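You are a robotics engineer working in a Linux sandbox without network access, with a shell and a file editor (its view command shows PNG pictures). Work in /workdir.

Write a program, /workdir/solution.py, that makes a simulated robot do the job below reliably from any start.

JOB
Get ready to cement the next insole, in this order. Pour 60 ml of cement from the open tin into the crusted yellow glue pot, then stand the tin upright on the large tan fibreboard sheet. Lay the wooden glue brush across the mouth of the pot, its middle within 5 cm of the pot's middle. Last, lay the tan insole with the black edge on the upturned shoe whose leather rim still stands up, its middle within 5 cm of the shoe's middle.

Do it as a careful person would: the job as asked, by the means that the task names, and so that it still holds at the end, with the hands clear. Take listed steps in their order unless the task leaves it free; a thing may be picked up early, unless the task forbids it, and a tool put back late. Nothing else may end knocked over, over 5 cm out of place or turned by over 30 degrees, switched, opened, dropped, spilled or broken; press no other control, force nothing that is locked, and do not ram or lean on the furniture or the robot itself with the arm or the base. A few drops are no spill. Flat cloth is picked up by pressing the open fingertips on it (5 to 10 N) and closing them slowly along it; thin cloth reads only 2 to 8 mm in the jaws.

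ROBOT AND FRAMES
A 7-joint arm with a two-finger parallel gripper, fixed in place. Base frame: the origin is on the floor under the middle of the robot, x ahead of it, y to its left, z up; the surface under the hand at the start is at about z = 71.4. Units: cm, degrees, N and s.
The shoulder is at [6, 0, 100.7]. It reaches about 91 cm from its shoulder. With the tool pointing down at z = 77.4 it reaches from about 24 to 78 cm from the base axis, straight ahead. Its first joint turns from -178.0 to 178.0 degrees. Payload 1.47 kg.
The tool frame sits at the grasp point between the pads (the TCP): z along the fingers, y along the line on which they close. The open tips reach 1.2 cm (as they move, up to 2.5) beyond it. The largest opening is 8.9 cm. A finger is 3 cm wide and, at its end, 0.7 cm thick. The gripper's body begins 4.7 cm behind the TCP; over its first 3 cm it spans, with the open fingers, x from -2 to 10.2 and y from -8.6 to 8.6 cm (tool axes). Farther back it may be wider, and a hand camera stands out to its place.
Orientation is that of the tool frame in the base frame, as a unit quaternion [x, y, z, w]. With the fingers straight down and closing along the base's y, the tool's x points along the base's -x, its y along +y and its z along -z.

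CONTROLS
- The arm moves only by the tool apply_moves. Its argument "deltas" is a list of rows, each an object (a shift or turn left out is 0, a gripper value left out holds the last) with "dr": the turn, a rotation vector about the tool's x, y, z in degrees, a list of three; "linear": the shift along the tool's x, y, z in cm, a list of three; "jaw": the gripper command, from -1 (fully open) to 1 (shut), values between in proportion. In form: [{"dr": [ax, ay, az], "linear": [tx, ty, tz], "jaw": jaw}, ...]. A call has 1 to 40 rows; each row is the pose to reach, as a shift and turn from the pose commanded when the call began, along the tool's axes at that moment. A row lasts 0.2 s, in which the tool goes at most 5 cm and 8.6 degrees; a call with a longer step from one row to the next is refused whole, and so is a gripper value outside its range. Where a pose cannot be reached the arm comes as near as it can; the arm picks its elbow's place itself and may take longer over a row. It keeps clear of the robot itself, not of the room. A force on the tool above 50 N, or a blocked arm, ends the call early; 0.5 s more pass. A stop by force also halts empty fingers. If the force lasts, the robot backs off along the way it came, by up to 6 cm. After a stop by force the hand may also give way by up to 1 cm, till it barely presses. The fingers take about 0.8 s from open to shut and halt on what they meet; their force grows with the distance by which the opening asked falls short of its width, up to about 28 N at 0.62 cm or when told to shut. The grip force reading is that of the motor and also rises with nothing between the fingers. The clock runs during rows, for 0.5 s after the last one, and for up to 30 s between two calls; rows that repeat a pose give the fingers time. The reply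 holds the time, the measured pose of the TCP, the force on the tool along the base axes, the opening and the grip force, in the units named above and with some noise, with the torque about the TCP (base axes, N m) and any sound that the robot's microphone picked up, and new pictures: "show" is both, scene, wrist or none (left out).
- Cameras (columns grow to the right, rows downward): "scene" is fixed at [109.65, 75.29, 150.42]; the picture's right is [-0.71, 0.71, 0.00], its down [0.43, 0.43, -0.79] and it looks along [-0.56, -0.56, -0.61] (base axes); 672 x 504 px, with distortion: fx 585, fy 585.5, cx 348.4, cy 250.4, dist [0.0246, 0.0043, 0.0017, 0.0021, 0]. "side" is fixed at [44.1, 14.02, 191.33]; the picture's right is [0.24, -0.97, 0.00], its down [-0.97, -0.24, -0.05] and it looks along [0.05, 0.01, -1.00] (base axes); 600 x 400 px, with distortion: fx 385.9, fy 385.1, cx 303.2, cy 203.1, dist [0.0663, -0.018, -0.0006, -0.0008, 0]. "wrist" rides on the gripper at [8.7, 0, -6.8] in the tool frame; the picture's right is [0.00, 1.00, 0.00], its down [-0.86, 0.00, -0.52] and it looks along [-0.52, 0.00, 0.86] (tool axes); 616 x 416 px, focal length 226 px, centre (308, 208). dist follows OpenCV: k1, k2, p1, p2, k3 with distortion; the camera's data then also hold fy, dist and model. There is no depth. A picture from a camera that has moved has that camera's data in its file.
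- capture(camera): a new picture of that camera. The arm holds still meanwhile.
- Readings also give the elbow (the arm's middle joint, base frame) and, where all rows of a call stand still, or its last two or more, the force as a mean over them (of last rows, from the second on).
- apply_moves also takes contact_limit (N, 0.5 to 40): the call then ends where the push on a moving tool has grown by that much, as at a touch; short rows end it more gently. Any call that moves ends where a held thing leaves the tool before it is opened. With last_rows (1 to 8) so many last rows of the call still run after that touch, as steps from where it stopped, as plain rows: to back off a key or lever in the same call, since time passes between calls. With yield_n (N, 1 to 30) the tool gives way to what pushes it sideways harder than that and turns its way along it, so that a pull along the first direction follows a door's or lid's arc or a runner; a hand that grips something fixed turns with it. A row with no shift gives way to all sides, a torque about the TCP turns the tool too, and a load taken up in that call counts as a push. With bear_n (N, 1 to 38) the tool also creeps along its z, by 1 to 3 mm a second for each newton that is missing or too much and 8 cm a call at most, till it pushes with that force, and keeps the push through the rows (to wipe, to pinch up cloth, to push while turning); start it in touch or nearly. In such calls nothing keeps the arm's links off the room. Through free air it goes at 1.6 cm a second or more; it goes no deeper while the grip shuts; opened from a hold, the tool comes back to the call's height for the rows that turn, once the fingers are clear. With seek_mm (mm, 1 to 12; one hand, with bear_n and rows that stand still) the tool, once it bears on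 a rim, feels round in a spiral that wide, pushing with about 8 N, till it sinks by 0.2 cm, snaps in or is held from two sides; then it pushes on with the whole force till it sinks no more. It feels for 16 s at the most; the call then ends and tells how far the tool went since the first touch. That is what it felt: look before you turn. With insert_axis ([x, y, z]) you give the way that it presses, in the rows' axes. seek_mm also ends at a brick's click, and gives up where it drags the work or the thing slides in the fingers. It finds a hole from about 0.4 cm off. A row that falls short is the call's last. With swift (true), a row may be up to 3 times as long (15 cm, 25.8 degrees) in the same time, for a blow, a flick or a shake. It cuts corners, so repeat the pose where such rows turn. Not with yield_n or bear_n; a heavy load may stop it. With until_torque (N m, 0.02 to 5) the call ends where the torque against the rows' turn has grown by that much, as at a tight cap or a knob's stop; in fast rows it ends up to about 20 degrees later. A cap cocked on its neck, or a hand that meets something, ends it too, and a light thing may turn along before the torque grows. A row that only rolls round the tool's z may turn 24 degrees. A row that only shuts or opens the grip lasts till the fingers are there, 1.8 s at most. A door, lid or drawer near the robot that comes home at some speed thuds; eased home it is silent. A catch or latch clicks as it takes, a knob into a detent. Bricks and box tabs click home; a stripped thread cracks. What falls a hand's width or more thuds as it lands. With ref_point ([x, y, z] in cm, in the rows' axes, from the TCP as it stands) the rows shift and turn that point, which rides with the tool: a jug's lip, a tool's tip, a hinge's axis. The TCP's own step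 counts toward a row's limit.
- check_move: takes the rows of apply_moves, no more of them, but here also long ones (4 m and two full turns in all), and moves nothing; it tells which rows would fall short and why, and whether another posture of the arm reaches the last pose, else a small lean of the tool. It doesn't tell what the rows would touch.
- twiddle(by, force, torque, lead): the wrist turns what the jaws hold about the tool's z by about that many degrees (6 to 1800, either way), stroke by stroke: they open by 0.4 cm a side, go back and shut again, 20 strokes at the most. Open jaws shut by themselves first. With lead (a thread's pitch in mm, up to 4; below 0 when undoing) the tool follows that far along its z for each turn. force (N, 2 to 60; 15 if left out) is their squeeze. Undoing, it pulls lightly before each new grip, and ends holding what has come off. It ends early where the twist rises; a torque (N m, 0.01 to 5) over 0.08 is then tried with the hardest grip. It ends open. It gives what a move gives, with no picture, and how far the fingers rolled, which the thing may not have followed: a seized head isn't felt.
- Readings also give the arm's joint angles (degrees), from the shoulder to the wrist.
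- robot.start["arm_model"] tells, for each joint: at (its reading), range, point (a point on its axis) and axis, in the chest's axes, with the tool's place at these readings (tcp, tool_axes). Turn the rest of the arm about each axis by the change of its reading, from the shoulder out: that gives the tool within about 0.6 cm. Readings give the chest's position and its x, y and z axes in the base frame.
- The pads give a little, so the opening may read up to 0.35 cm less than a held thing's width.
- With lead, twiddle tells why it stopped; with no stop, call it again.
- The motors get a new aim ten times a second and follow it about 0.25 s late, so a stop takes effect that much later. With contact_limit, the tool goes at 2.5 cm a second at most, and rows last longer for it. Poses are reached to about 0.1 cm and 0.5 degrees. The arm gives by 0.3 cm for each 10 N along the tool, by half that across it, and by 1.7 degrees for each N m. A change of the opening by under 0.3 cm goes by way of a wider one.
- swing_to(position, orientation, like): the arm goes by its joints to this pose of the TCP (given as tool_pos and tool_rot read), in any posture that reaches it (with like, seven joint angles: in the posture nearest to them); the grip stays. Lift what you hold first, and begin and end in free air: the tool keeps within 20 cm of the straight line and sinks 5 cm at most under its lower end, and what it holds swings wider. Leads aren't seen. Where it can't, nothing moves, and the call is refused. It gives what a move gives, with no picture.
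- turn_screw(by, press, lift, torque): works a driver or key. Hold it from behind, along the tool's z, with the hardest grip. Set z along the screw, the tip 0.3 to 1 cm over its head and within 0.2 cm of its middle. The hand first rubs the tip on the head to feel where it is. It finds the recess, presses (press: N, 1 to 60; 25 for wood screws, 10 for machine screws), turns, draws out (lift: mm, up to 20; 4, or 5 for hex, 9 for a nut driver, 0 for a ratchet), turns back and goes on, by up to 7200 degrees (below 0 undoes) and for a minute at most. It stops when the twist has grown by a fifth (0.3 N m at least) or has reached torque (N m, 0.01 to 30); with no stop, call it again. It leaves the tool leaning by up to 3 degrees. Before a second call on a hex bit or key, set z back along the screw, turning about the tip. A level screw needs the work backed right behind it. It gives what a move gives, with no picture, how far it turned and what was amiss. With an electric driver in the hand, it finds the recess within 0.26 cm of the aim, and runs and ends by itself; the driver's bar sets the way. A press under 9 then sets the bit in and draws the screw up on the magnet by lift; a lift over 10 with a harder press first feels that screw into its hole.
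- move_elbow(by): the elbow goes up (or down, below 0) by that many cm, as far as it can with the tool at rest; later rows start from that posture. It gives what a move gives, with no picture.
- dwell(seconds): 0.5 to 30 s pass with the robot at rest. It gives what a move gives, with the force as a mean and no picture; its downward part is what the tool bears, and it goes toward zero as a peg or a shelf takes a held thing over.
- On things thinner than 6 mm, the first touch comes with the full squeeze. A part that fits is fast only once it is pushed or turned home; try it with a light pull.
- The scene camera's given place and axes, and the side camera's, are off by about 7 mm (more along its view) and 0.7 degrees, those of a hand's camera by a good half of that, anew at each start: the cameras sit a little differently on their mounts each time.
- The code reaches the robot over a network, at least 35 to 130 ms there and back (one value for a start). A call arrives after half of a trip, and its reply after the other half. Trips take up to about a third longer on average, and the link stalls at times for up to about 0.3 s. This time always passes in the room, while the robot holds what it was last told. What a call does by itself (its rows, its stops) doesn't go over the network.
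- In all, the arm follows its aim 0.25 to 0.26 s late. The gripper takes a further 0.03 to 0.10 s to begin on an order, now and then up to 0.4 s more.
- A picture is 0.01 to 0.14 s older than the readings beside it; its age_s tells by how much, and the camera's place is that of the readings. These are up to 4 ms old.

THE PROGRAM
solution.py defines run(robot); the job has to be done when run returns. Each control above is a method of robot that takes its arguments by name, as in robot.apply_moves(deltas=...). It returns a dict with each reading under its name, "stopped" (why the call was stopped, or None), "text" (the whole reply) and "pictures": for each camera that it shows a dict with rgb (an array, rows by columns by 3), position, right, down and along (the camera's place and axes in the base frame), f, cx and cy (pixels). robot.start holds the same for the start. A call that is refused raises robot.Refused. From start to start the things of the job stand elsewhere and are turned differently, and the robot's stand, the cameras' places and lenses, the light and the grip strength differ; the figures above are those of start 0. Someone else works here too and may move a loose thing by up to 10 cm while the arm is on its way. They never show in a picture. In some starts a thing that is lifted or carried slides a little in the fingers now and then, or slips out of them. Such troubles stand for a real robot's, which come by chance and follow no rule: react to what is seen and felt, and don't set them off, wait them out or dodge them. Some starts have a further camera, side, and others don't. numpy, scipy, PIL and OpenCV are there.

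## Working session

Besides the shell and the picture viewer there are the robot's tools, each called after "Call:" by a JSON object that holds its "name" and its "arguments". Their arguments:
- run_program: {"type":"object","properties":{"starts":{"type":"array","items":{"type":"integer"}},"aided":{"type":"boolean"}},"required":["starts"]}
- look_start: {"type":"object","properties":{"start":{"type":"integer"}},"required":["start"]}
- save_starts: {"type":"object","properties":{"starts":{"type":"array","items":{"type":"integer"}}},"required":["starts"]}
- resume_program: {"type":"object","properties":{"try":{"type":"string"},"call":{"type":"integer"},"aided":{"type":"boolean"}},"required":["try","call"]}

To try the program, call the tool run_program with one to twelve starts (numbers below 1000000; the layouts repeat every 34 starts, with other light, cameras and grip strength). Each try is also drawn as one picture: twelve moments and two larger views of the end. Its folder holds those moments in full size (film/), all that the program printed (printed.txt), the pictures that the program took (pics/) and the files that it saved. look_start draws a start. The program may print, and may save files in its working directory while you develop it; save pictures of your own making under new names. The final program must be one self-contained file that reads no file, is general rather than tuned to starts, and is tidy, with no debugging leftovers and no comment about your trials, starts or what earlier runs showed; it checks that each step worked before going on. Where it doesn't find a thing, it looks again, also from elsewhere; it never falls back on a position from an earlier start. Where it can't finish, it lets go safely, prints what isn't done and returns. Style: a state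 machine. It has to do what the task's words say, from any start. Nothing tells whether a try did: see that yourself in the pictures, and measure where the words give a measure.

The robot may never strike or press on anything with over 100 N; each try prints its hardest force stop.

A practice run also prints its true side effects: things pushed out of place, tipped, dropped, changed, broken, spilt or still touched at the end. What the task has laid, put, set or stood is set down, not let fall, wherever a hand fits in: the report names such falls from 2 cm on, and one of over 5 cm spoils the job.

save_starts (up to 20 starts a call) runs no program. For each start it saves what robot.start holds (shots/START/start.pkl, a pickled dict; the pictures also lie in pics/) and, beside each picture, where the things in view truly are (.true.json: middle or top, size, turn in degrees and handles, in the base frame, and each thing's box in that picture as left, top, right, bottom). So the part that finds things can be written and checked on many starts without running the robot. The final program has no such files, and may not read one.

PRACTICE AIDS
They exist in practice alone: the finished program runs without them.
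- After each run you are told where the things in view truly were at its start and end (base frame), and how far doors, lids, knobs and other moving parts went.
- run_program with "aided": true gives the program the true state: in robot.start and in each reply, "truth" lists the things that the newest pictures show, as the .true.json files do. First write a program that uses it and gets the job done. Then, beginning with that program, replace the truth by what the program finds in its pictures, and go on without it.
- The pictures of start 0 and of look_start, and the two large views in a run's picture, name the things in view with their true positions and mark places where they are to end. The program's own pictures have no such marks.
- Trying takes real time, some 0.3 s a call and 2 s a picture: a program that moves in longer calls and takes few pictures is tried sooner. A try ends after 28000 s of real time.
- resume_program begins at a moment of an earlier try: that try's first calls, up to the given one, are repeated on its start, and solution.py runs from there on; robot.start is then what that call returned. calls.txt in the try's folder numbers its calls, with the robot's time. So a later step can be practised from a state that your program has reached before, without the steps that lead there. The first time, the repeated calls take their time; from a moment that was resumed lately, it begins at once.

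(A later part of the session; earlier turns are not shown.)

Call:
{"name": "run_program", "arguments": {"starts": [10,12,15], "aided": true}}

```text
start 10: the program ran to its end; ended at 473 s after 83 calls; force stops 0; side effects: none; picture: runs/015_start10/film.png
truly, at the start (base frame, cm): cement tin middle [44.0, -13.6, 77.6], turned 173.0 degrees; yellow glue pot middle [47.5, 48.3, 75.3], turned -120.0 degrees; tan fibreboard sheet middle [49.5, 65.6, 72.1], turned -90.0 degrees; glue brush middle [40.9, 14.4, 72.4], turned -90.0 degrees; leather-backed tan insole middle [56.6, 20.0, 75.3], turned -75.0 degrees; cemented black shoe middle [80.0, 3.0, 78.4], turned 90.0 degrees; fibreboard chip middle [48.1, 3.4, 72.1], turned -90.0 degrees; lasting pincers middle [59.7, -1.9, 72.7], turned 82.0 degrees; fibreboard sliver middle [51.7, 9.9, 72.1], turned -90.0 degrees; lasting pincers handle middle [61.1, -0.7, 72.6], turned to 3.9 degrees (shut 0.0, open 32.0); short fibreboard strip middle [56.7, 9.3, 72.1], turned -90.0 degrees; cemented shoe right quarter margin middle [77.2, -5.4, 83.6], turned to 72.0 degrees (shut 0.0, open 72.0); cemented shoe right heel corner margin middle [77.6, -9.5, 83.6], turned to 72.0 degrees (shut 0.0, open 72.0); packet of tacks middle [53.8, 17.0, 72.3], turned -62.0 degrees; cemented shoe right waist margin middle [77.6, 1.1, 83.6], turned to 72.0 degrees (shut 0.0, open 72.0); cemented shoe right side margin middle [76.1, 8.1, 83.8], turned to 72.0 degrees (shut 0.0, open 72.0)
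truly, at the end (base frame, cm): cement tin middle [47.9, 63.1, 77.7], turned 71.0 degrees; yellow glue pot middle [47.5, 48.3, 75.3], turned -120.0 degrees; tan fibreboard sheet middle [49.5, 65.6, 72.1], turned -90.0 degrees; glue brush middle [46.5, 49.2, 79.0], turned -51.0 degrees; leather-backed tan insole middle [80.1, 2.4, 84.3], turned 89.0 degrees; cemented black shoe middle [80.0, 3.0, 78.4], turned 90.0 degrees; cemented shoe right side margin middle [76.1, 8.1, 83.8], turned to 73.5 degrees (shut 0.0, open 72.0); cemented shoe right waist margin middle [77.6, 1.1, 83.6], turned to 71.6 degrees (shut 0.0, open 72.0); cemented shoe right quarter margin middle [77.2, -5.4, 83.6], turned to 72.0 degrees (shut 0.0, open 72.0); cemented shoe right toe margin middle [76.7, 14.0, 83.9], turned to 70.1 degrees (shut 0.0, open 72.0); cemented shoe right heel corner margin middle [77.6, -9.5, 83.6], turned to 72.0 degrees (shut 0.0, open 72.0); cemented shoe left waist margin middle [83.3, 1.1, 83.6], turned to 72.0 degrees (shut 0.0, open 72.0); cemented shoe left quarter margin middle [83.0, -5.4, 83.6], turned to 72.0 degrees (shut 0.0, open 72.0); cemented shoe left side margin middle [84.2, 8.1, 83.8], turned to 72.6 degrees (shut 0.0, open 72.0); cemented shoe heel back margin middle [80.0, -11.0, 83.6], turned to 71.9 degrees (shut 0.0, open 72.0); cemented shoe toe tip margin middle [79.7, 16.9, 83.9], turned to 72.0 degrees (shut 0.0, open 72.0)
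truly, parts that move: lasting pincers handle turns from 0 (shut) to 32 (open) degrees: 3.9 at the start, 3.9 to 3.9 on the way, 3.9 at the end; cemented shoe right quarter margin turns from 0 (shut) to 72 (open) degrees: 72 at the start, 72 to 72 on the way, 72 at the end; cemented shoe right heel corner margin turns from 0 (shut) to 72 (open) degrees: 72 at the start, 72 to 72 on the way, 72 at the end; cemented shoe right waist margin turns from 0 (shut) to 72 (open) degrees: 72 at the start, 71.6 to 72 on the way, 71.6 at the end; cemented shoe right side margin turns from 0 (shut) to 72 (open) degrees: 72 at the start, 72 to 86.7 on the way, 73.5 at the end; left stove knob turns from 0 (shut) to 150 (open) degrees: 0 at the start, 0 to 0 on the way, 0 at the end; lighter button slides from 0 (shut) to 4 (open) mm: -0 at the start, -0 to -0 on the way, -0 at the end; tack pulling nippers handle turns from 0 (shut) to 32 (open) degrees: 4 at the start, 4 to 4 on the way, 4 at the end

start 12: the program ran to its end; ended at 470 s after 82 calls; force stops 0; side effects: none; picture: runs/015_start12/film.png
truly, at the start (base frame, cm): cement tin middle [30.9, -45.9, 77.6], turned -91.0 degrees; yellow glue pot middle [71.2, -10.0, 75.3], turned -165.0 degrees; tan fibreboard sheet middle [85.0, 0.8, 72.1], turned -135.0 degrees; glue brush middle [42.6, -29.3, 72.4], turned -135.0 degrees; leather-backed tan insole middle [57.7, -36.4, 75.3], turned -120.0 degrees; cemented black shoe middle [62.2, -65.0, 78.4], turned 45.0 degrees
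truly, at the end (base frame, cm): cement tin middle [81.8, 0.4, 77.7], turned 156.0 degrees; yellow glue pot middle [71.2, -10.0, 75.3], turned -165.0 degrees; tan fibreboard sheet middle [84.9, 0.8, 72.1], turned -135.0 degrees; glue brush middle [71.4, -8.5, 79.0], turned -94.0 degrees; leather-backed tan insole middle [63.4, -65.6, 84.5], turned 42.0 degrees; cemented black shoe middle [62.2, -65.0, 78.4], turned 45.0 degrees; cemented shoe right side margin middle [63.1, -58.7, 83.8], turned to 72.0 degrees (shut 0.0, open 72.0); cemented shoe right waist margin middle [59.2, -64.7, 83.6], turned to 72.0 degrees (shut 0.0, open 72.0); cemented shoe right toe margin middle [67.7, -54.9, 83.9], turned to 72.0 degrees (shut 0.0, open 72.0); cemented shoe right quarter margin middle [54.3, -69.0, 83.6], turned to 72.0 degrees (shut 0.0, open 72.0); cemented shoe left waist margin middle [63.2, -68.7, 83.6], turned to 72.0 degrees (shut 0.0, open 72.0); cemented shoe left side margin middle [68.8, -64.4, 83.8], turned to 72.5 degrees (shut 0.0, open 72.0); cemented shoe toe tip margin middle [71.9, -55.0, 83.9], turned to 72.0 degrees (shut 0.0, open 72.0); cemented shoe right heel corner margin middle [51.7, -72.2, 83.6], turned to 72.0 degrees (shut 0.0, open 72.0); cemented shoe left quarter margin middle [58.4, -73.1, 83.6], turned to 72.0 degrees (shut 0.0, open 72.0); cemented shoe heel back margin middle [52.4, -74.9, 83.6], turned to 72.0 degrees (shut 0.0, open 72.0)
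truly, parts that move: lighter button slides from 0 (shut) to 4 (open) mm: -0 at the start, -0 to -0 on the way, -0 at the end; left stove knob turns from 0 (shut) to 150 (open) degrees: 0 at the start, 0 to 0 on the way, 0 at the end; lasting pincers handle turns from 0 (shut) to 32 (open) degrees: 3.9 at the start, 3.8 to 3.9 on the way, 3.8 at the end; cemented shoe right quarter margin turns from 0 (shut) to 72 (open) degrees: 72 at the start, 72 to 72 on the way, 72 at the end; tack pulling nippers handle turns from 0 (shut) to 32 (open) degrees: 4 at the start, 4 to 4 on the way, 4 at the end; cemented shoe right heel corner margin turns from 0 (shut) to 72 (open) degrees: 72 at the start, 72 to 72 on the way, 72 at the end; cemented shoe right waist margin turns from 0 (shut) to 72 (open) degrees: 72 at the start, 72 to 72 on the way, 72 at the end; cemented shoe right toe margin turns from 0 (shut) to 72 (open) degrees: 72 at the start, 72 to 72 on the way, 72 at the end

start 15: the program ran to its end; ended at 473 s after 80 calls; force stops 0; side effects: none; picture: runs/015_start15/film.png
truly, at the start (base frame, cm): cement tin middle [51.3, -9.5, 77.5], turned 19.0 degrees; yellow glue pot middle [52.5, 48.3, 75.3], turned -120.0 degrees; tan fibreboard sheet middle [54.5, 65.6, 72.1], turned -90.0 degrees; glue brush middle [45.9, 14.4, 72.4], turned -90.0 degrees; leather-backed tan insole middle [61.6, 20.0, 75.3], turned -75.0 degrees; cemented black shoe middle [85.0, 3.0, 78.4], turned 90.0 degrees; left stove knob middle [20.7, -23.9, 81.5], turned to 0.0 degrees (shut 0.0, open 150.0); fibreboard chip middle [53.1, 3.4, 72.1], turned -90.0 degrees; fibreboard sliver middle [56.7, 9.9, 72.1], turned -90.0 degrees
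truly, at the end (base frame, cm): cement tin middle [52.3, 62.4, 77.7], turned -93.0 degrees; yellow glue pot middle [52.5, 48.3, 75.3], turned -120.0 degrees; tan fibreboard sheet middle [54.5, 65.6, 72.1], turned -90.0 degrees; glue brush middle [51.7, 49.4, 79.0], turned -48.0 degrees; leather-backed tan insole middle [85.4, 2.9, 84.9], turned 88.0 degrees; cemented black shoe middle [85.0, 3.0, 78.4], turned 90.0 degrees; cemented shoe right side margin middle [81.1, 8.1, 83.8], turned to 73.3 degrees (shut 0.0, open 72.0); cemented shoe right waist margin middle [82.6, 1.1, 83.6], turned to 70.6 degrees (shut 0.0, open 72.0); cemented shoe right quarter margin middle [82.2, -5.4, 83.6], turned to 72.0 degrees (shut 0.0, open 72.0); cemented shoe right toe margin middle [81.7, 14.0, 83.9], turned to 72.0 degrees (shut 0.0, open 72.0); cemented shoe right heel corner margin middle [82.6, -9.5, 83.6], turned to 72.0 degrees (shut 0.0, open 72.0); cemented shoe left waist margin middle [88.3, 1.1, 83.6], turned to 72.0 degrees (shut 0.0, open 72.0); cemented shoe left side margin middle [89.2, 8.1, 83.8], turned to 72.1 degrees (shut 0.0, open 72.0); cemented shoe left quarter margin middle [88.0, -5.4, 83.6], turned to 71.8 degrees (shut 0.0, open 72.0); cemented shoe heel back margin middle [85.0, -11.0, 83.6], turned to 72.0 degrees (shut 0.0, open 72.0); cemented shoe toe tip margin middle [84.7, 16.9, 83.9], turned to 72.0 degrees (shut 0.0, open 72.0)
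truly, parts that move: left stove knob turns from 0 (shut) to 150 (open) degrees: 0 at the start, 0 to 0 on the way, 0 at the end; lasting pincers handle turns from 0 (shut) to 32 (open) degrees: 3.9 at the start, 3.9 to 3.9 on the way, 3.9 at the end; lighter button slides from 0 (shut) to 4 (open) mm: -0 at the start, -0 to -0 on the way, -0 at the end; tack pulling nippers handle turns from 0 (shut) to 32 (open) degrees: 4 at the start, 4 to 4 on the way, 4 at the end; cemented shoe right quarter margin turns from 0 (shut) to 72 (open) degrees: 72 at the start, 72 to 72 on the way, 72 at the end; cemented shoe right heel corner margin turns from 0 (shut) to 72 (open) degrees: 72 at the start, 72 to 72 on the way, 72 at the end; cemented shoe right waist margin turns from 0 (shut) to 72 (open) degrees: 72 at the start, 70.6 to 72 on the way, 70.6 at the end; cemented shoe right toe margin turns from 0 (shut) to 72 (open) degrees: 72 at the start, 72 to 72 on the way, 72 at the end
```

```bash
cd /workdir && ls && wc -l src/* && cat src/a_head.py src/b_arm.py
```

```text
dev
mk.sh
out
pics
runs
shots
solution.py
src
start0
   76 src/a_head.py
  151 src/b_arm.py
  311 src/c_vision.py
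  482 src/d_job.py
  149 src/truth_job.py
   57 src/z_dev.py
 1226 total
"""Pour cement into the glue pot, stand the tin on the fibreboard sheet, lay the
brush across the pot and lay the insole on the upturned shoe.

Lengths are in cm, angles in degrees and forces in N, all in the base frame.
"""
import contextlib
import itertools
from collections import Counter
from types import SimpleNamespace as Thing

import cv2
import numpy as np
from scipy.optimize import least_squares
from scipy.spatial.distance import cdist
from scipy.spatial.transform import Rotation

UP = np.array([0.0, 0.0, 1.0])


class Trouble(Exception):
    """A step did not work out; the message tells what was seen or felt."""


class Slipped(Trouble):
    """The thing that was being carried has left the fingers."""


# ---------------------------------------------------------------- geometry

def unit(v):
    return v / np.linalg.norm(v, axis=-1, keepdims=True)


def sin(angle):
    return np.sin(np.radians(angle))


def cos(angle):
    return np.cos(np.radians(angle))


def wrap(angle, period=360):
    return (angle + period / 2) % period - period / 2


def heading(angle):
    return np.array([cos(angle), sin(angle), 0.0])


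def azimuth(v):
    return np.degrees(np.arctan2(v[1], v[0]))


def at_height(p, z):
    return np.array([p[0], p[1], z])


def apart(p, q):
    """Horizontal distance between two points."""
    return np.hypot(p[0] - q[0], p[1] - q[1])


def turn(vector):
    """Rotation matrix of a rotation vector in degrees."""
    return Rotation.from_rotvec(np.array(vector, float), degrees=True).as_matrix()


def turn_vector(matrix):
    return Rotation.from_matrix(matrix).as_rotvec(degrees=True)


def hand(camera, toward=0.0, lean=0.0):
    """Tool axes with the camera on the side `camera` and the fingers pointing
    down, then leaned so that they point toward the azimuth `toward`."""
    down = turn(camera * UP) @ np.diag([1.0, -1.0, -1.0])
    return turn(lean * heading(toward - 90)) @ down
# --------------------------------------------------------------------- arm

FULL_OPENING = 8.87
FINGER_LENGTH = 2.5       # how far the nearly shut tips reach beyond the TCP
ARM_REACH = 64.0          # shoulder to wrist, a little short of the full stretch
WRIST_BACK, WRIST_ASIDE = 24.7, 7.6


def fingertip(opening):
    """How far the tips reach beyond the TCP; they move on a 5.5 cm link."""
    return FINGER_LENGTH - 5.5 + np.sqrt(5.5 ** 2 - (opening / 2 - 0.89) ** 2)


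class Arm:
    """Moves the tool along arcs round the shoulder, which keeps the last joint
    inside its range and the elbow over the arm."""

    def __init__(self, robot):
        self.robot = robot
        start = robot.start
        self.shoulder = (np.array(start["chest position"]) + np.array(
            start["arm_model"]["point"][0]) @ np.array(start["chest axes"]))
        self.gripping = False
        self.read(start)

    def read(self, reply):
        self.reply = reply
        self.p = np.array(reply["tool_pos"], float)
        self.R = Rotation.from_quat(reply["tool_rot"]).as_matrix()
        self.opening = reply["opening"]
        if self.gripping and (self.opening < 0.3 or "left the tool" in (reply["stopped"] or "")):
            self.gripping = False
            raise Slipped("it slipped out of the fingers")
        return reply

    def bearing(self, p):
        return azimuth(p - self.shoulder)

    def radius(self, p):
        return apart(p, self.shoulder)

    def point(self, bearing, radius, z):
        return at_height(self.shoulder + radius * heading(bearing), z)

    def reaches(self, p, R):
        way = p - WRIST_BACK * R[:, 2] - self.shoulder
        across = np.linalg.norm(np.cross(way, R[:, 2])) - WRIST_ASIDE
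        return np.hypot(way @ R[:, 2], across) <= ARM_REACH

    def to_polar(self, p, R):
        """Bearing, radius, height, spin and the two leans of a pose."""
        bearing = self.bearing(p)
        local = turn(-bearing * UP) @ R
        toward, lean = azimuth(local[:, 2]), np.degrees(np.arccos(np.clip(-local[2, 2], -1, 1)))
        tip = lean * heading(toward - 90)
        spin = azimuth((turn(-tip) @ local)[:, 0])
        return np.array([bearing, self.radius(p), p[2], spin, tip[0], tip[1]])

    def from_polar(self, q):
        bearing, radius, z, spin, *tip = q
        return self.point(bearing, radius, z), turn(bearing * UP) @ turn([*tip, 0]) @ hand(spin)

    def steps(self, poses, speed=20, rate=36):
        """Poses 0.2 s apart through the given ones, eased in and out."""
        knots = [self.to_polar(self.p, self.R)] + [self.to_polar(*pose) for pose in poses]
        fine = np.vstack([np.linspace(a, b, 12) for a, b in zip(knots, knots[1:])])
        places, axes = map(np.array, zip(*map(self.from_polar, fine)))
        shift = np.linalg.norm(np.diff(places, axis=0), axis=1)
        swing = np.linalg.norm(turn_vector(axes[1:] @ axes[:-1].transpose(0, 2, 1)), axis=1)
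        cost = np.r_[0, np.cumsum(np.maximum(shift / speed, swing / rate) / 0.2 + 1e-9)]
        count = np.arange(1, int(np.ceil(cost[-1])) + 3)
        pace = np.cumsum(np.minimum(3, np.minimum(count, count[::-1])) / 3)
        marks = pace / pace[-1] * cost[-1]
        columns = [np.interp(marks, cost, column) for column in fine.T]
        return [self.from_polar(q) for q in np.transpose(columns)]

    def follow(self, poses, speed=20, rate=36, opening=None, look=False, touch=None):
        """Go through the poses at `speed` cm/s and `rate` degrees/s at most.
        With `touch`, stop at a push of that many N and tell whether one came."""
        steps = self.steps(poses, speed, rate)
        steps += steps[-1:] * (3 if look else 0)
        while steps:
            rows = []
            for p, R in steps[:40]:
                dr = turn_vector(self.R.T @ R)
                if rows and np.linalg.norm(dr) > 165:
                    break
                rows.append({"linear": (self.R.T @ (p - self.p)).tolist(), "dr": dr.tolist()})
                if opening is not None:
                    rows[-1]["jaw"] = 1 - 2 * opening / FULL_OPENING
            steps = steps[len(rows):]
            options = {"contact_limit": touch} if touch else {}
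            if look and not steps:
                options["show"] = "wrist"
            stopped = self.read(self.robot.apply_moves(deltas=rows, **options))["stopped"]
            if stopped and touch:
                return True
            if stopped:
                raise Trouble("the arm was stopped: " + stopped)
        if np.linalg.norm(self.p - poses[-1][0]) > 1.0:
            raise Trouble("the arm fell short of its aim")
        return False

    def move(self, p, R=None, **options):
        return self.follow([(p, self.R if R is None else R)], **options)

    def set_fingers(self, opening, seconds=0.0):
        """Bring the fingers to an opening (0 grips), evenly over `seconds`."""
        self.gripping = False
        widths = np.linspace(self.opening, opening, int(seconds / 0.2) + 2)[1:].tolist()
        rows = [{"jaw": float(np.clip(1 - 2 * w / FULL_OPENING, -1, 1))} for w in widths + [opening] * 3]
        self.read(self.robot.apply_moves(deltas=rows))

    def swing(self, R):
        """Turn the tool to R where it is, into the posture with the elbow on top."""
        bearing, radius, _, spin, *_ = self.to_polar(self.p, R)
        like = [bearing, 2 * (radius - 48), 0, 190 - 1.6 * radius, 0, 70, -spin]
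        self.read(self.robot.swing_to(position=self.p.tolist(), like=[float(angle) for angle in like],
                                      orientation=Rotation.from_matrix(R).as_quat().tolist()))

    def raise_elbow(self, may_swing=False):
        """Bring the elbow back over the arm when it has strayed to one side."""
        stray = abs(self.reply["joint angles"][2])
        with contextlib.suppress(self.robot.Refused):
            if may_swing and stray > 60:
                self.swing(self.R)
            elif stray > 15:
                self.read(self.robot.move_elbow(by=20))

    def weigh(self, seconds):
        """The load that hangs on the tool, as a mean over that time."""
        spells = int(np.ceil(seconds / 30))
        forces = [self.read(self.robot.dwell(seconds=seconds / spells))["mean force"][2]
                  for _ in range(spells)]
        return -np.mean(forces)


def clearance(pole, p, R, opening, cargo):
    """The gap between an upright obstacle and the hand at a pose, with the points
    `cargo` (tool frame) in it."""
    points = (pole.line - p) @ R
    wide = max(opening / 2 + 4.2, 5.8)
    boxes = np.array([[-1.5, 1.5, -opening / 2 - 1.5, opening / 2 + 1.5, -3, 2.5],   # fingers
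                      [-2, 2, -wide, wide, -9, -3],                                  # their links
                      [-3.8, 3.8, -5.4, 5.4, -16, -6.5],                             # body
                      [-6, 0, -2.5, 2.5, -13, -8],                                   # plug
                      [0, 10.5, -2.6, 2.6, -13, -4.7]])[:, None]                     # camera
    outside = np.maximum(np.maximum(boxes[..., 0::2] - points, points - boxes[..., 1::2]), 0)
    wrist = np.linspace([0, 0, -16], [0, 0, -26], 6)
    return min(np.linalg.norm(outside, axis=2).min(), cdist(points, wrist).min() - 5.5,
               *(cdist(points, hull).min() for hull in cargo)) - pole.radius
```

```bash
cd /workdir && cat src/c_vision.py
```

```text
# ---------------------------------------------------------------- pictures

# Colours against white: log(red/green) and its spread, log(green/blue) and its
# spread, and the lowest and highest log brightness.
COLOURS = {
    "tan": (0.11, 0.04, 0.33, 0.08, -1.2, 0.3),
    "wood": (0.14, 0.045, 0.31, 0.10, -1.1, 0.4),
    "board": (0.14, 0.035, 0.36, 0.08, -0.8, 0.4),
    "bristle": (0.11, 0.05, 0.44, 0.12, -1.1, 0.4),
    "cream": (0.05, 0.035, 0.20, 0.08, -0.8, 0.5),
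    "cement": (0.28, 0.10, 0.62, 0.20, -1.9, -0.1),
    "brown": (0.27, 0.10, 0.45, 0.16, -1.9, -0.1),
    "green": (-0.35, 0.17, 0.08, 0.10, -1.9, 0.0),
    "grey": (0.0, 0.04, 0.0, 0.06, -1.2, 0.6),
    "dim": (0.0, 9.0, 0.0, 9.0, -9.0, -0.7),
    "black": (0.0, 0.25, 0.0, 0.35, -9.0, -1.0),
}


def block(low, high):
    return np.array(list(itertools.product(*zip(low, high))), float)


def gripper_blocks(opening):
    """Convex pieces, in the tool frame, that cover the fingers and the palm."""
    tip, half = fingertip(opening), opening / 2
    pad = block([-1.6, half - 0.15, tip - 4.2], [1.6, half + 1.1, tip + 0.1])
    link = np.vstack([block([-1.9, half - 0.2, tip - 5.4], [1.9, half + 2.3, tip - 3.6]),
                      block([-2.0, 1.0, -7.0], [2.0, 6.2, -6.5])])
    return [pad, link, pad * [1, -1, 1], link * [1, -1, 1]]


class View:
    """A picture of the hand camera, with the hand and what it holds blanked."""

    def __init__(self, reply, cargo=()):
        picture = reply["pictures"]["wrist"]
        self.rgb = picture["rgb"]
        self.focal, self.centre = picture["f"], np.array([picture["cx"], picture["cy"]])
        left, _, right = np.linalg.svd(np.transpose([picture[k] for k in ("right", "down", "along")]))
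        self.given = np.array(picture["position"], float), left @ right
        self.origin, self.axes = self.given
        self.white, self.layers = None, {}
        self.p, self.R = np.array(reply["tool_pos"]), Rotation.from_quat(reply["tool_rot"]).as_matrix()
        self.blanked = [*gripper_blocks(reply["opening"]), *cargo]

    def correct(self, mount, white=None):
        """Apply the camera's mounting error (shift, turn) and the light's colour."""
        origin, axes = self.given
        self.origin, self.axes = origin + axes @ mount[:3], axes @ turn(mount[3:])
        self.white = white
        return self

    def rays(self, pixels):
        return np.c_[(pixels - self.centre) / self.focal, np.ones(len(pixels))] @ self.axes.T

    def free(self):
        """Mask of the pixels that show the room."""
        mask = np.ones(self.rgb.shape[:2], np.uint8)
        mask[int(0.87 * len(mask)):] = 0
        for corners in self.blanked:
            local = (corners @ self.R.T + self.p - self.origin) @ self.axes
            pixels = self.focal * local[:, :2] / np.maximum(local[:, 2:], 1) + self.centre
            cv2.fillConvexPoly(mask, cv2.convexHull(pixels.astype(np.int32)), 0)
        return cv2.erode(mask, np.ones((5, 5), np.uint8))

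    def layer(self, name):
        """How well each pixel fits a colour or feature, 0 to 1; NaN where blanked."""
        if name.startswith("not ") and name not in self.layers:
            self.layers[name] = 1 - self.layer(name[4:])
        if name not in self.layers:
            tone = np.log((cv2.GaussianBlur(self.rgb.astype(np.float32), (0, 0), 0.6) + 8) / (self.white + 8))
            red, green, blue = cv2.split(tone.astype(np.float32))
            if name in COLOURS:
                u, du, v, dv, low, high = COLOURS[name]
                outside = np.maximum(0, np.maximum(low - green, green - high))
                fit = np.exp(-0.5 * (((red - green - u) / du) ** 2 + ((green - blue - v) / dv) ** 2
                                     + (outside / 0.2) ** 2))
            elif name == "edge":
                slopes = [cv2.Sobel(c, -1, i, 1 - i) for c in (green, 2 * (red - blue)) for i in (0, 1)]
                fit = np.tanh(np.sqrt(sum(s ** 2 for s in slopes)))
            else:
                channel, kind = (blue, cv2.MORPH_TOPHAT) if name == "white line" else (red, cv2.MORPH_BLACKHAT)
                fit = np.tanh(2 * cv2.morphologyEx(channel, kind, np.ones((7, 7), np.uint8)))
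            fit = cv2.GaussianBlur(fit, (0, 0), 0.8)
            self.layers[name] = np.where(self.free(), fit, np.nan).astype(np.float32)
        return self.layers[name]

    def pixels(self, points):
        """Columns and rows of an array of points (any x any x 3, float32)."""
        x, y, z = cv2.split(cv2.transform(points, np.c_[self.axes.T, -self.origin @ self.axes]))
        scale = self.focal / np.maximum(z, 1e-3)
        return x * scale + float(self.centre[0]), y * scale + float(self.centre[1])


def white_of(views):
    """The colour that white has in this light: that of the brightest in blue."""
    pixels = np.vstack([view.rgb[view.free() > 0][::7] for view in views]).astype(float)
    pixels = pixels[pixels.max(axis=1) < 250]
    low, high = np.percentile(pixels[:, 2], [93, 98])
    return np.median(pixels[(pixels[:, 2] >= low) & (pixels[:, 2] <= high)], axis=0)


def calibrate(views):
    """The camera's mounting error and the bench's height, from spots that are
    seen in two pictures."""
    sift = cv2.SIFT_create(1500, contrastThreshold=0.02)
    spots = [sift.detectAndCompute(cv2.cvtColor(v.rgb, cv2.COLOR_RGB2GRAY), v.free()) for v in views]
    pairs = []
    for (a, (keys_a, marks_a)), (b, (keys_b, marks_b)) in itertools.combinations(zip(views, spots), 2):
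        if min(len(keys_a), len(keys_b)) < 2 or np.linalg.norm(a.origin - b.origin) < 3:
            continue
        pixels = np.array([keys_a[m.queryIdx].pt + keys_b[m.trainIdx].pt
                           for m, rival in cv2.BFMatcher().knnMatch(marks_a, marks_b, k=2)
                           if m.distance < 0.7 * rival.distance]) - 0.25
        if len(pixels) > 5:
            pairs.append((a, b, pixels))
    if sum(len(pixels) for *_, pixels in pairs) < 150:
        raise Trouble("too few spots of the bench are seen twice")

    def meet(mount):
        """By how many pixels each two rays miss, and the heights where they meet."""
        misses, heights = [], []
        for a, b, pixels in pairs:
            one, two = a.correct(mount).rays(pixels[:, :2]), b.correct(mount).rays(pixels[:, 2:])
            normal, base = np.cross(one, two), b.origin - a.origin
            square = (normal ** 2).sum(axis=1) + 1e-9
            first, second = ((np.cross(base, ray) * normal).sum(axis=1) / square for ray in (two, one))
            misses.append(a.focal * (normal @ base) / np.sqrt(square) / np.hypot(first, second))
            heights.append(a.origin[2] + first * one[:, 2])
        return np.concatenate(misses), np.concatenate(heights)

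    mount = np.zeros(6)
    for scale in (2, 0.7, 0.3):
        mount = least_squares(lambda x: meet(x)[0], mount, loss="cauchy", f_scale=scale).x
    misses, heights = meet(mount)
    heights = heights[(np.abs(misses) < 0.5) & (heights > 40)]
    crowd = (np.abs(heights[:, None] - heights) < 0.3).sum(axis=1)
    return mount, np.median(heights[np.abs(heights - heights[crowd.argmax()]) < 0.4])


# ------------------------------------------------------------------ things

def border(corners, offsets=(0,), z=0.0, step=0.7):
    """Points round an anticlockwise polygon, pushed outward by each offset."""
    loop = np.array([*corners, corners[0]], float)
    run = np.r_[0, np.cumsum(np.linalg.norm(np.diff(loop, axis=0), axis=1))]
    marks = np.linspace(0, run[-1], int(run[-1] / step), endpoint=False)
    points = np.transpose([np.interp(marks, run, column) for column in loop.T] + [np.full(len(marks), z)])
    outward = np.cross(unit(np.roll(points, -1, axis=0) - np.roll(points, 1, axis=0)), UP)
    return np.vstack([points + offset * outward for offset in offsets])


def oblong(x0, x1, half):
    return [(x0, -half), (x1, -half), (x1, half), (x0, half)]


def arcs(span, *rings):
    """Points on rings (radius, z), up to `span` degrees to both sides of +x."""
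    return np.array([at_height(radius * heading(angle), z)
                     for radius, z in rings for angle in np.linspace(-span, span, 3 + span // 5)])


def strands(*offsets):
    return np.array([[0, y, z] for y in offsets for z in range(6, 46)], float)


class Kind:
    """What a thing looks like, in a frame of its own that lies in its top.

    parts:   (layer, points) that a picture should show
    heights: where that frame may be above the bench
    leeway:  how far its height, roll and pitch may differ from that and from level
    least:   the likeness from which on it counts as seen
    hull:    points that enclose it, for things that are carried
    round_:  it has no front, so its +x is taken to face the camera
    """

    def __init__(self, name, parts, heights, leeway, least, hull=None, round_=False):
        shuffle = np.random.default_rng(0).permutation
        self.name, self.parts = name, [(layer, shuffle(points)) for layer, points in parts]
        self.heights, self.least, self.hull, self.round = heights, least, hull, round_
        self.spread = np.array([0.7, 0.7, *leeway, 0 if round_ else 5])


INSOLE_OUTLINE = [
    (-13.1, 0), (-12.6, -1.4), (-11.4, -2.2), (-9, -2.45), (-4, -2.0), (-1.6, -1.85), (0, -2.0), (3.1, -3.15),
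    (4.6, -3.45), (7.1, -3.5), (9, -3.15), (11, -2.3), (13.05, -1.0), (13.05, 0.8), (11, 2.0), (9, 2.8),
    (7.1, 3.3), (4.6, 3.5), (2, 3.35), (-2, 2.7), (-6, 2.5), (-10, 2.5), (-11.3, 2.35), (-12.5, 1.6)]
SHOE_RIM = [
    (-13.6, -1.5), (-11.2, -2.75), (-5.6, -2.65), (-1, -3.15), (2, -3.9), (8.4, -3.95), (13.8, -1.4),
    (13.8, 1.8), (8.4, 4.1), (4, 3.5), (1.5, 2.6), (-2, 2.0), (-5.5, 2.2), (-11, 2.85), (-13.6, 1.6)]
SHEET_OUTLINE = [
    (-10.2, -8), (-1.1, -7.4), (4.4, -6.3), (10.3, -4.2), (8.3, -1.7), (7.2, 1.3), (7.1, 6.8), (5.3, 8.3),
    (0.7, 5.7), (-5.7, 3.8), (-10.8, 1.5)]
HANDLE_OUTLINE = [
    (-8.6, -0.5), (-4, -0.75), (1.8, -0.5), (3.9, -1.15), (3.9, 1.15), (1.8, 0.5), (-4, 0.75), (-8.6, 0.5)]

TIN = Kind("tin", [
    ("white line", arcs(180, (2.93, 0))),
    ("green", np.vstack([arcs(70, (3.12, -1.65)), arcs(40, (4.5, -3.1), (4.5, -3.7))])),
    ("grey", arcs(100, (3.5, -2.0), (4.1, -2.35))),
    ("dim", arcs(100, (1.0, 0), (2.3, 0)))],
    heights=[11.0], leeway=(0.3, 1, 1), least=0.33, round_=True,
    hull=arcs(180, (3.1, 0), (4.6, -2.5), (4.6, -5), (4.6, -8), (4.6, -11)))
POT = Kind("pot", [
    ("cream", border(oblong(-4.6, 4.5, 2.4), (0.3, 0.7, 1.2))),
    ("cement", border(oblong(-4.6, 4.5, 2.4), (-0.3, -0.8, -1.6)))],
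    heights=[6.3], leeway=(0.1, 0, 0), least=0.5)
POST = Kind("post", [
    ("brown", strands(-0.6, 0, 0.6)),
    ("edge", strands(-1.4, 1.4)),
    ("not brown", strands(-2.4, 2.4))],
    heights=[0.0], leeway=(0, 4, 4), least=0.5, round_=True)
SHEET = Kind("sheet", [
    ("board", border(SHEET_OUTLINE, (-0.4, -1.5, -3.5), step=1.2)),
    ("not board", border(SHEET_OUTLINE, (0.4, 1.5), step=1.2))],
    heights=[0.2], leeway=(0, 0, 0), least=0.68)
BRUSH = Kind("brush", [
    ("wood", border(HANDLE_OUTLINE, (-0.15, -0.4))),
    ("not wood", border(HANDLE_OUTLINE, (0.2, 0.5))),
    ("grey", border(oblong(4.1, 5.9, 1.3), (-0.2, -0.5), step=0.4)),
    ("bristle", border(oblong(5.9, 8.6, 1.3), (-0.2, -0.6), step=0.5))],
    heights=[0.65], leeway=(0.3, 0, 1), least=0.55, hull=border(oblong(-8.8, 8.8, 1.3)))
INSOLE = Kind("insole", [
    ("tan", border(INSOLE_OUTLINE, (-0.2, -0.6, -1.5))),
    ("not tan", border(INSOLE_OUTLINE, (0.12, 0.6))),
    ("black line", border(INSOLE_OUTLINE, (0.12,), z=-0.05))],
    heights=[1.0, 3.5], leeway=(1.0, 3, 5), least=0.52, hull=border(INSOLE_OUTLINE, (0.4,)))
SHOE = Kind("shoe", [
    ("cream", border(SHOE_RIM, (-1.0, -1.8), z=-1.3)),
    ("white line", border(SHOE_RIM, step=0.5)),
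    ("black", border(SHOE_RIM, (0.1,), z=-1.2)),
    ("not cream", border(SHOE_RIM, (0.7,)))],
    heights=[12.4], leeway=(0.3, 0, 0), least=0.45)


def placed(points, places, axes):
    """A thing's points at each of many poses: points x poses x 3."""
    matrix = np.concatenate([axes, places[:, :, None]], axis=2).reshape(-1, 4).astype(np.float32)
    return (np.c_[points, np.ones(len(points))].astype(np.float32) @ matrix.T).reshape(len(points), -1, 3)


def facing(view, places, axes):
    """The axes of round things, turned so that their +x is toward the camera."""
    side = unit(np.cross(axes[:, :, 2], view.origin - places))
    return np.stack([np.cross(side, axes[:, :, 2]), side, axes[:, :, 2]], axis=2)


def likeness(kind, views, places, axes, detail=None, doubt=0.01):
    """How well the pictures show the thing at each pose, from 0 to 1. Points that
    no picture shows count against it, or not at all if `doubt` is 0."""
    fit = 1.0
    turned = [facing(view, places, axes) for view in views] if kind.round else None
    for layer, points in kind.parts:
        points, total, count = points[:detail], 0.0, 0
        world = placed(points, places, axes)
        for number, view in enumerate(views):
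            if kind.round:
                world = placed(points, places, turned[number])
            values = cv2.remap(view.layer(layer), *view.pixels(world), cv2.INTER_LINEAR, borderValue=np.nan)
            total, count = total + np.fmax(values, 0), count + np.isfinite(values).astype(np.float32)
        if doubt:
            fit = fit * ((total + 0.2 * doubt) / (count + doubt)).mean(axis=0)
        else:
            fit = fit * (total.sum(axis=0) + 1) / (count.sum(axis=0) + 1)
    return fit ** (1 / len(kind.parts))


def refine(kind, views, p, R, spread, rounds=14):
    """Improve a pose by drawing ever closer guesses round the best ones."""
    random = np.random.default_rng(0)
    mean, scatter = np.zeros(6), np.eye(6)
    for _ in range(rounds):
        guesses = np.vstack([mean, random.multivariate_normal(mean, scatter, 200)])
        places, axes = p + (guesses * spread)[:, :3] @ R.T, R @ turn((guesses * spread)[:, 3:])
        fits = likeness(kind, views, places, axes)
        best = np.argsort(0.002 * (guesses ** 2).sum(axis=1) - fits)[:25]
        steps = guesses[best] - mean
        mean, scatter = guesses[best].mean(axis=0), 0.3 * scatter + 0.7 * steps.T @ steps / len(best)
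    first = best[0]
    return Thing(p=places[first], R=axes[first], yaw=azimuth(axes[first, :, 0]), fit=fits[first])


def search(kind, views, places):
    """The best match of a thing at any of the places, turned any way."""
    yaws = np.arange(0, 1 if kind.round else 360, 10)
    axes = turn(yaws[:, None] * UP)
    spots, turns = np.indices((len(places), len(yaws))).reshape(2, -1)
    for detail, keep in ((4, 40000), (12, 2000), (None, 2000)):
        fits = [likeness(kind, views, places[spots[i:i + 8000]], axes[turns[i:i + 8000]], detail)
                for i in range(0, len(spots), 8000)]
        best = np.argsort(-np.concatenate(fits))[:keep]
        spots, turns = spots[best], turns[best]
    found = []
    while len(spots) and len(found) < 6:
        p, yaw = places[spots[0]], yaws[turns[0]]
        found.append(refine(kind, views, p, axes[turns[0]], kind.spread, rounds=6))
        others = apart(places[spots].T, p) + np.abs(wrap(yaws[turns] - yaw)) / 10 > 3
        spots, turns = spots[others], turns[others]
    best = max(found, key=lambda thing: thing.fit)
    return refine(kind, views, best.p, best.R, kind.spread / 2)


def grid(centre, reach, heights):
    """Places 1 cm apart, up to `reach` from a centre, at each of the heights."""
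    offsets = np.mgrid[-reach:reach + 1, -reach:reach + 1].reshape(2, -1).T
    level = centre[:2] + offsets[np.hypot(*offsets.T) <= reach]
    return np.vstack([np.c_[level, np.full(len(level), z)] for z in heights])
```

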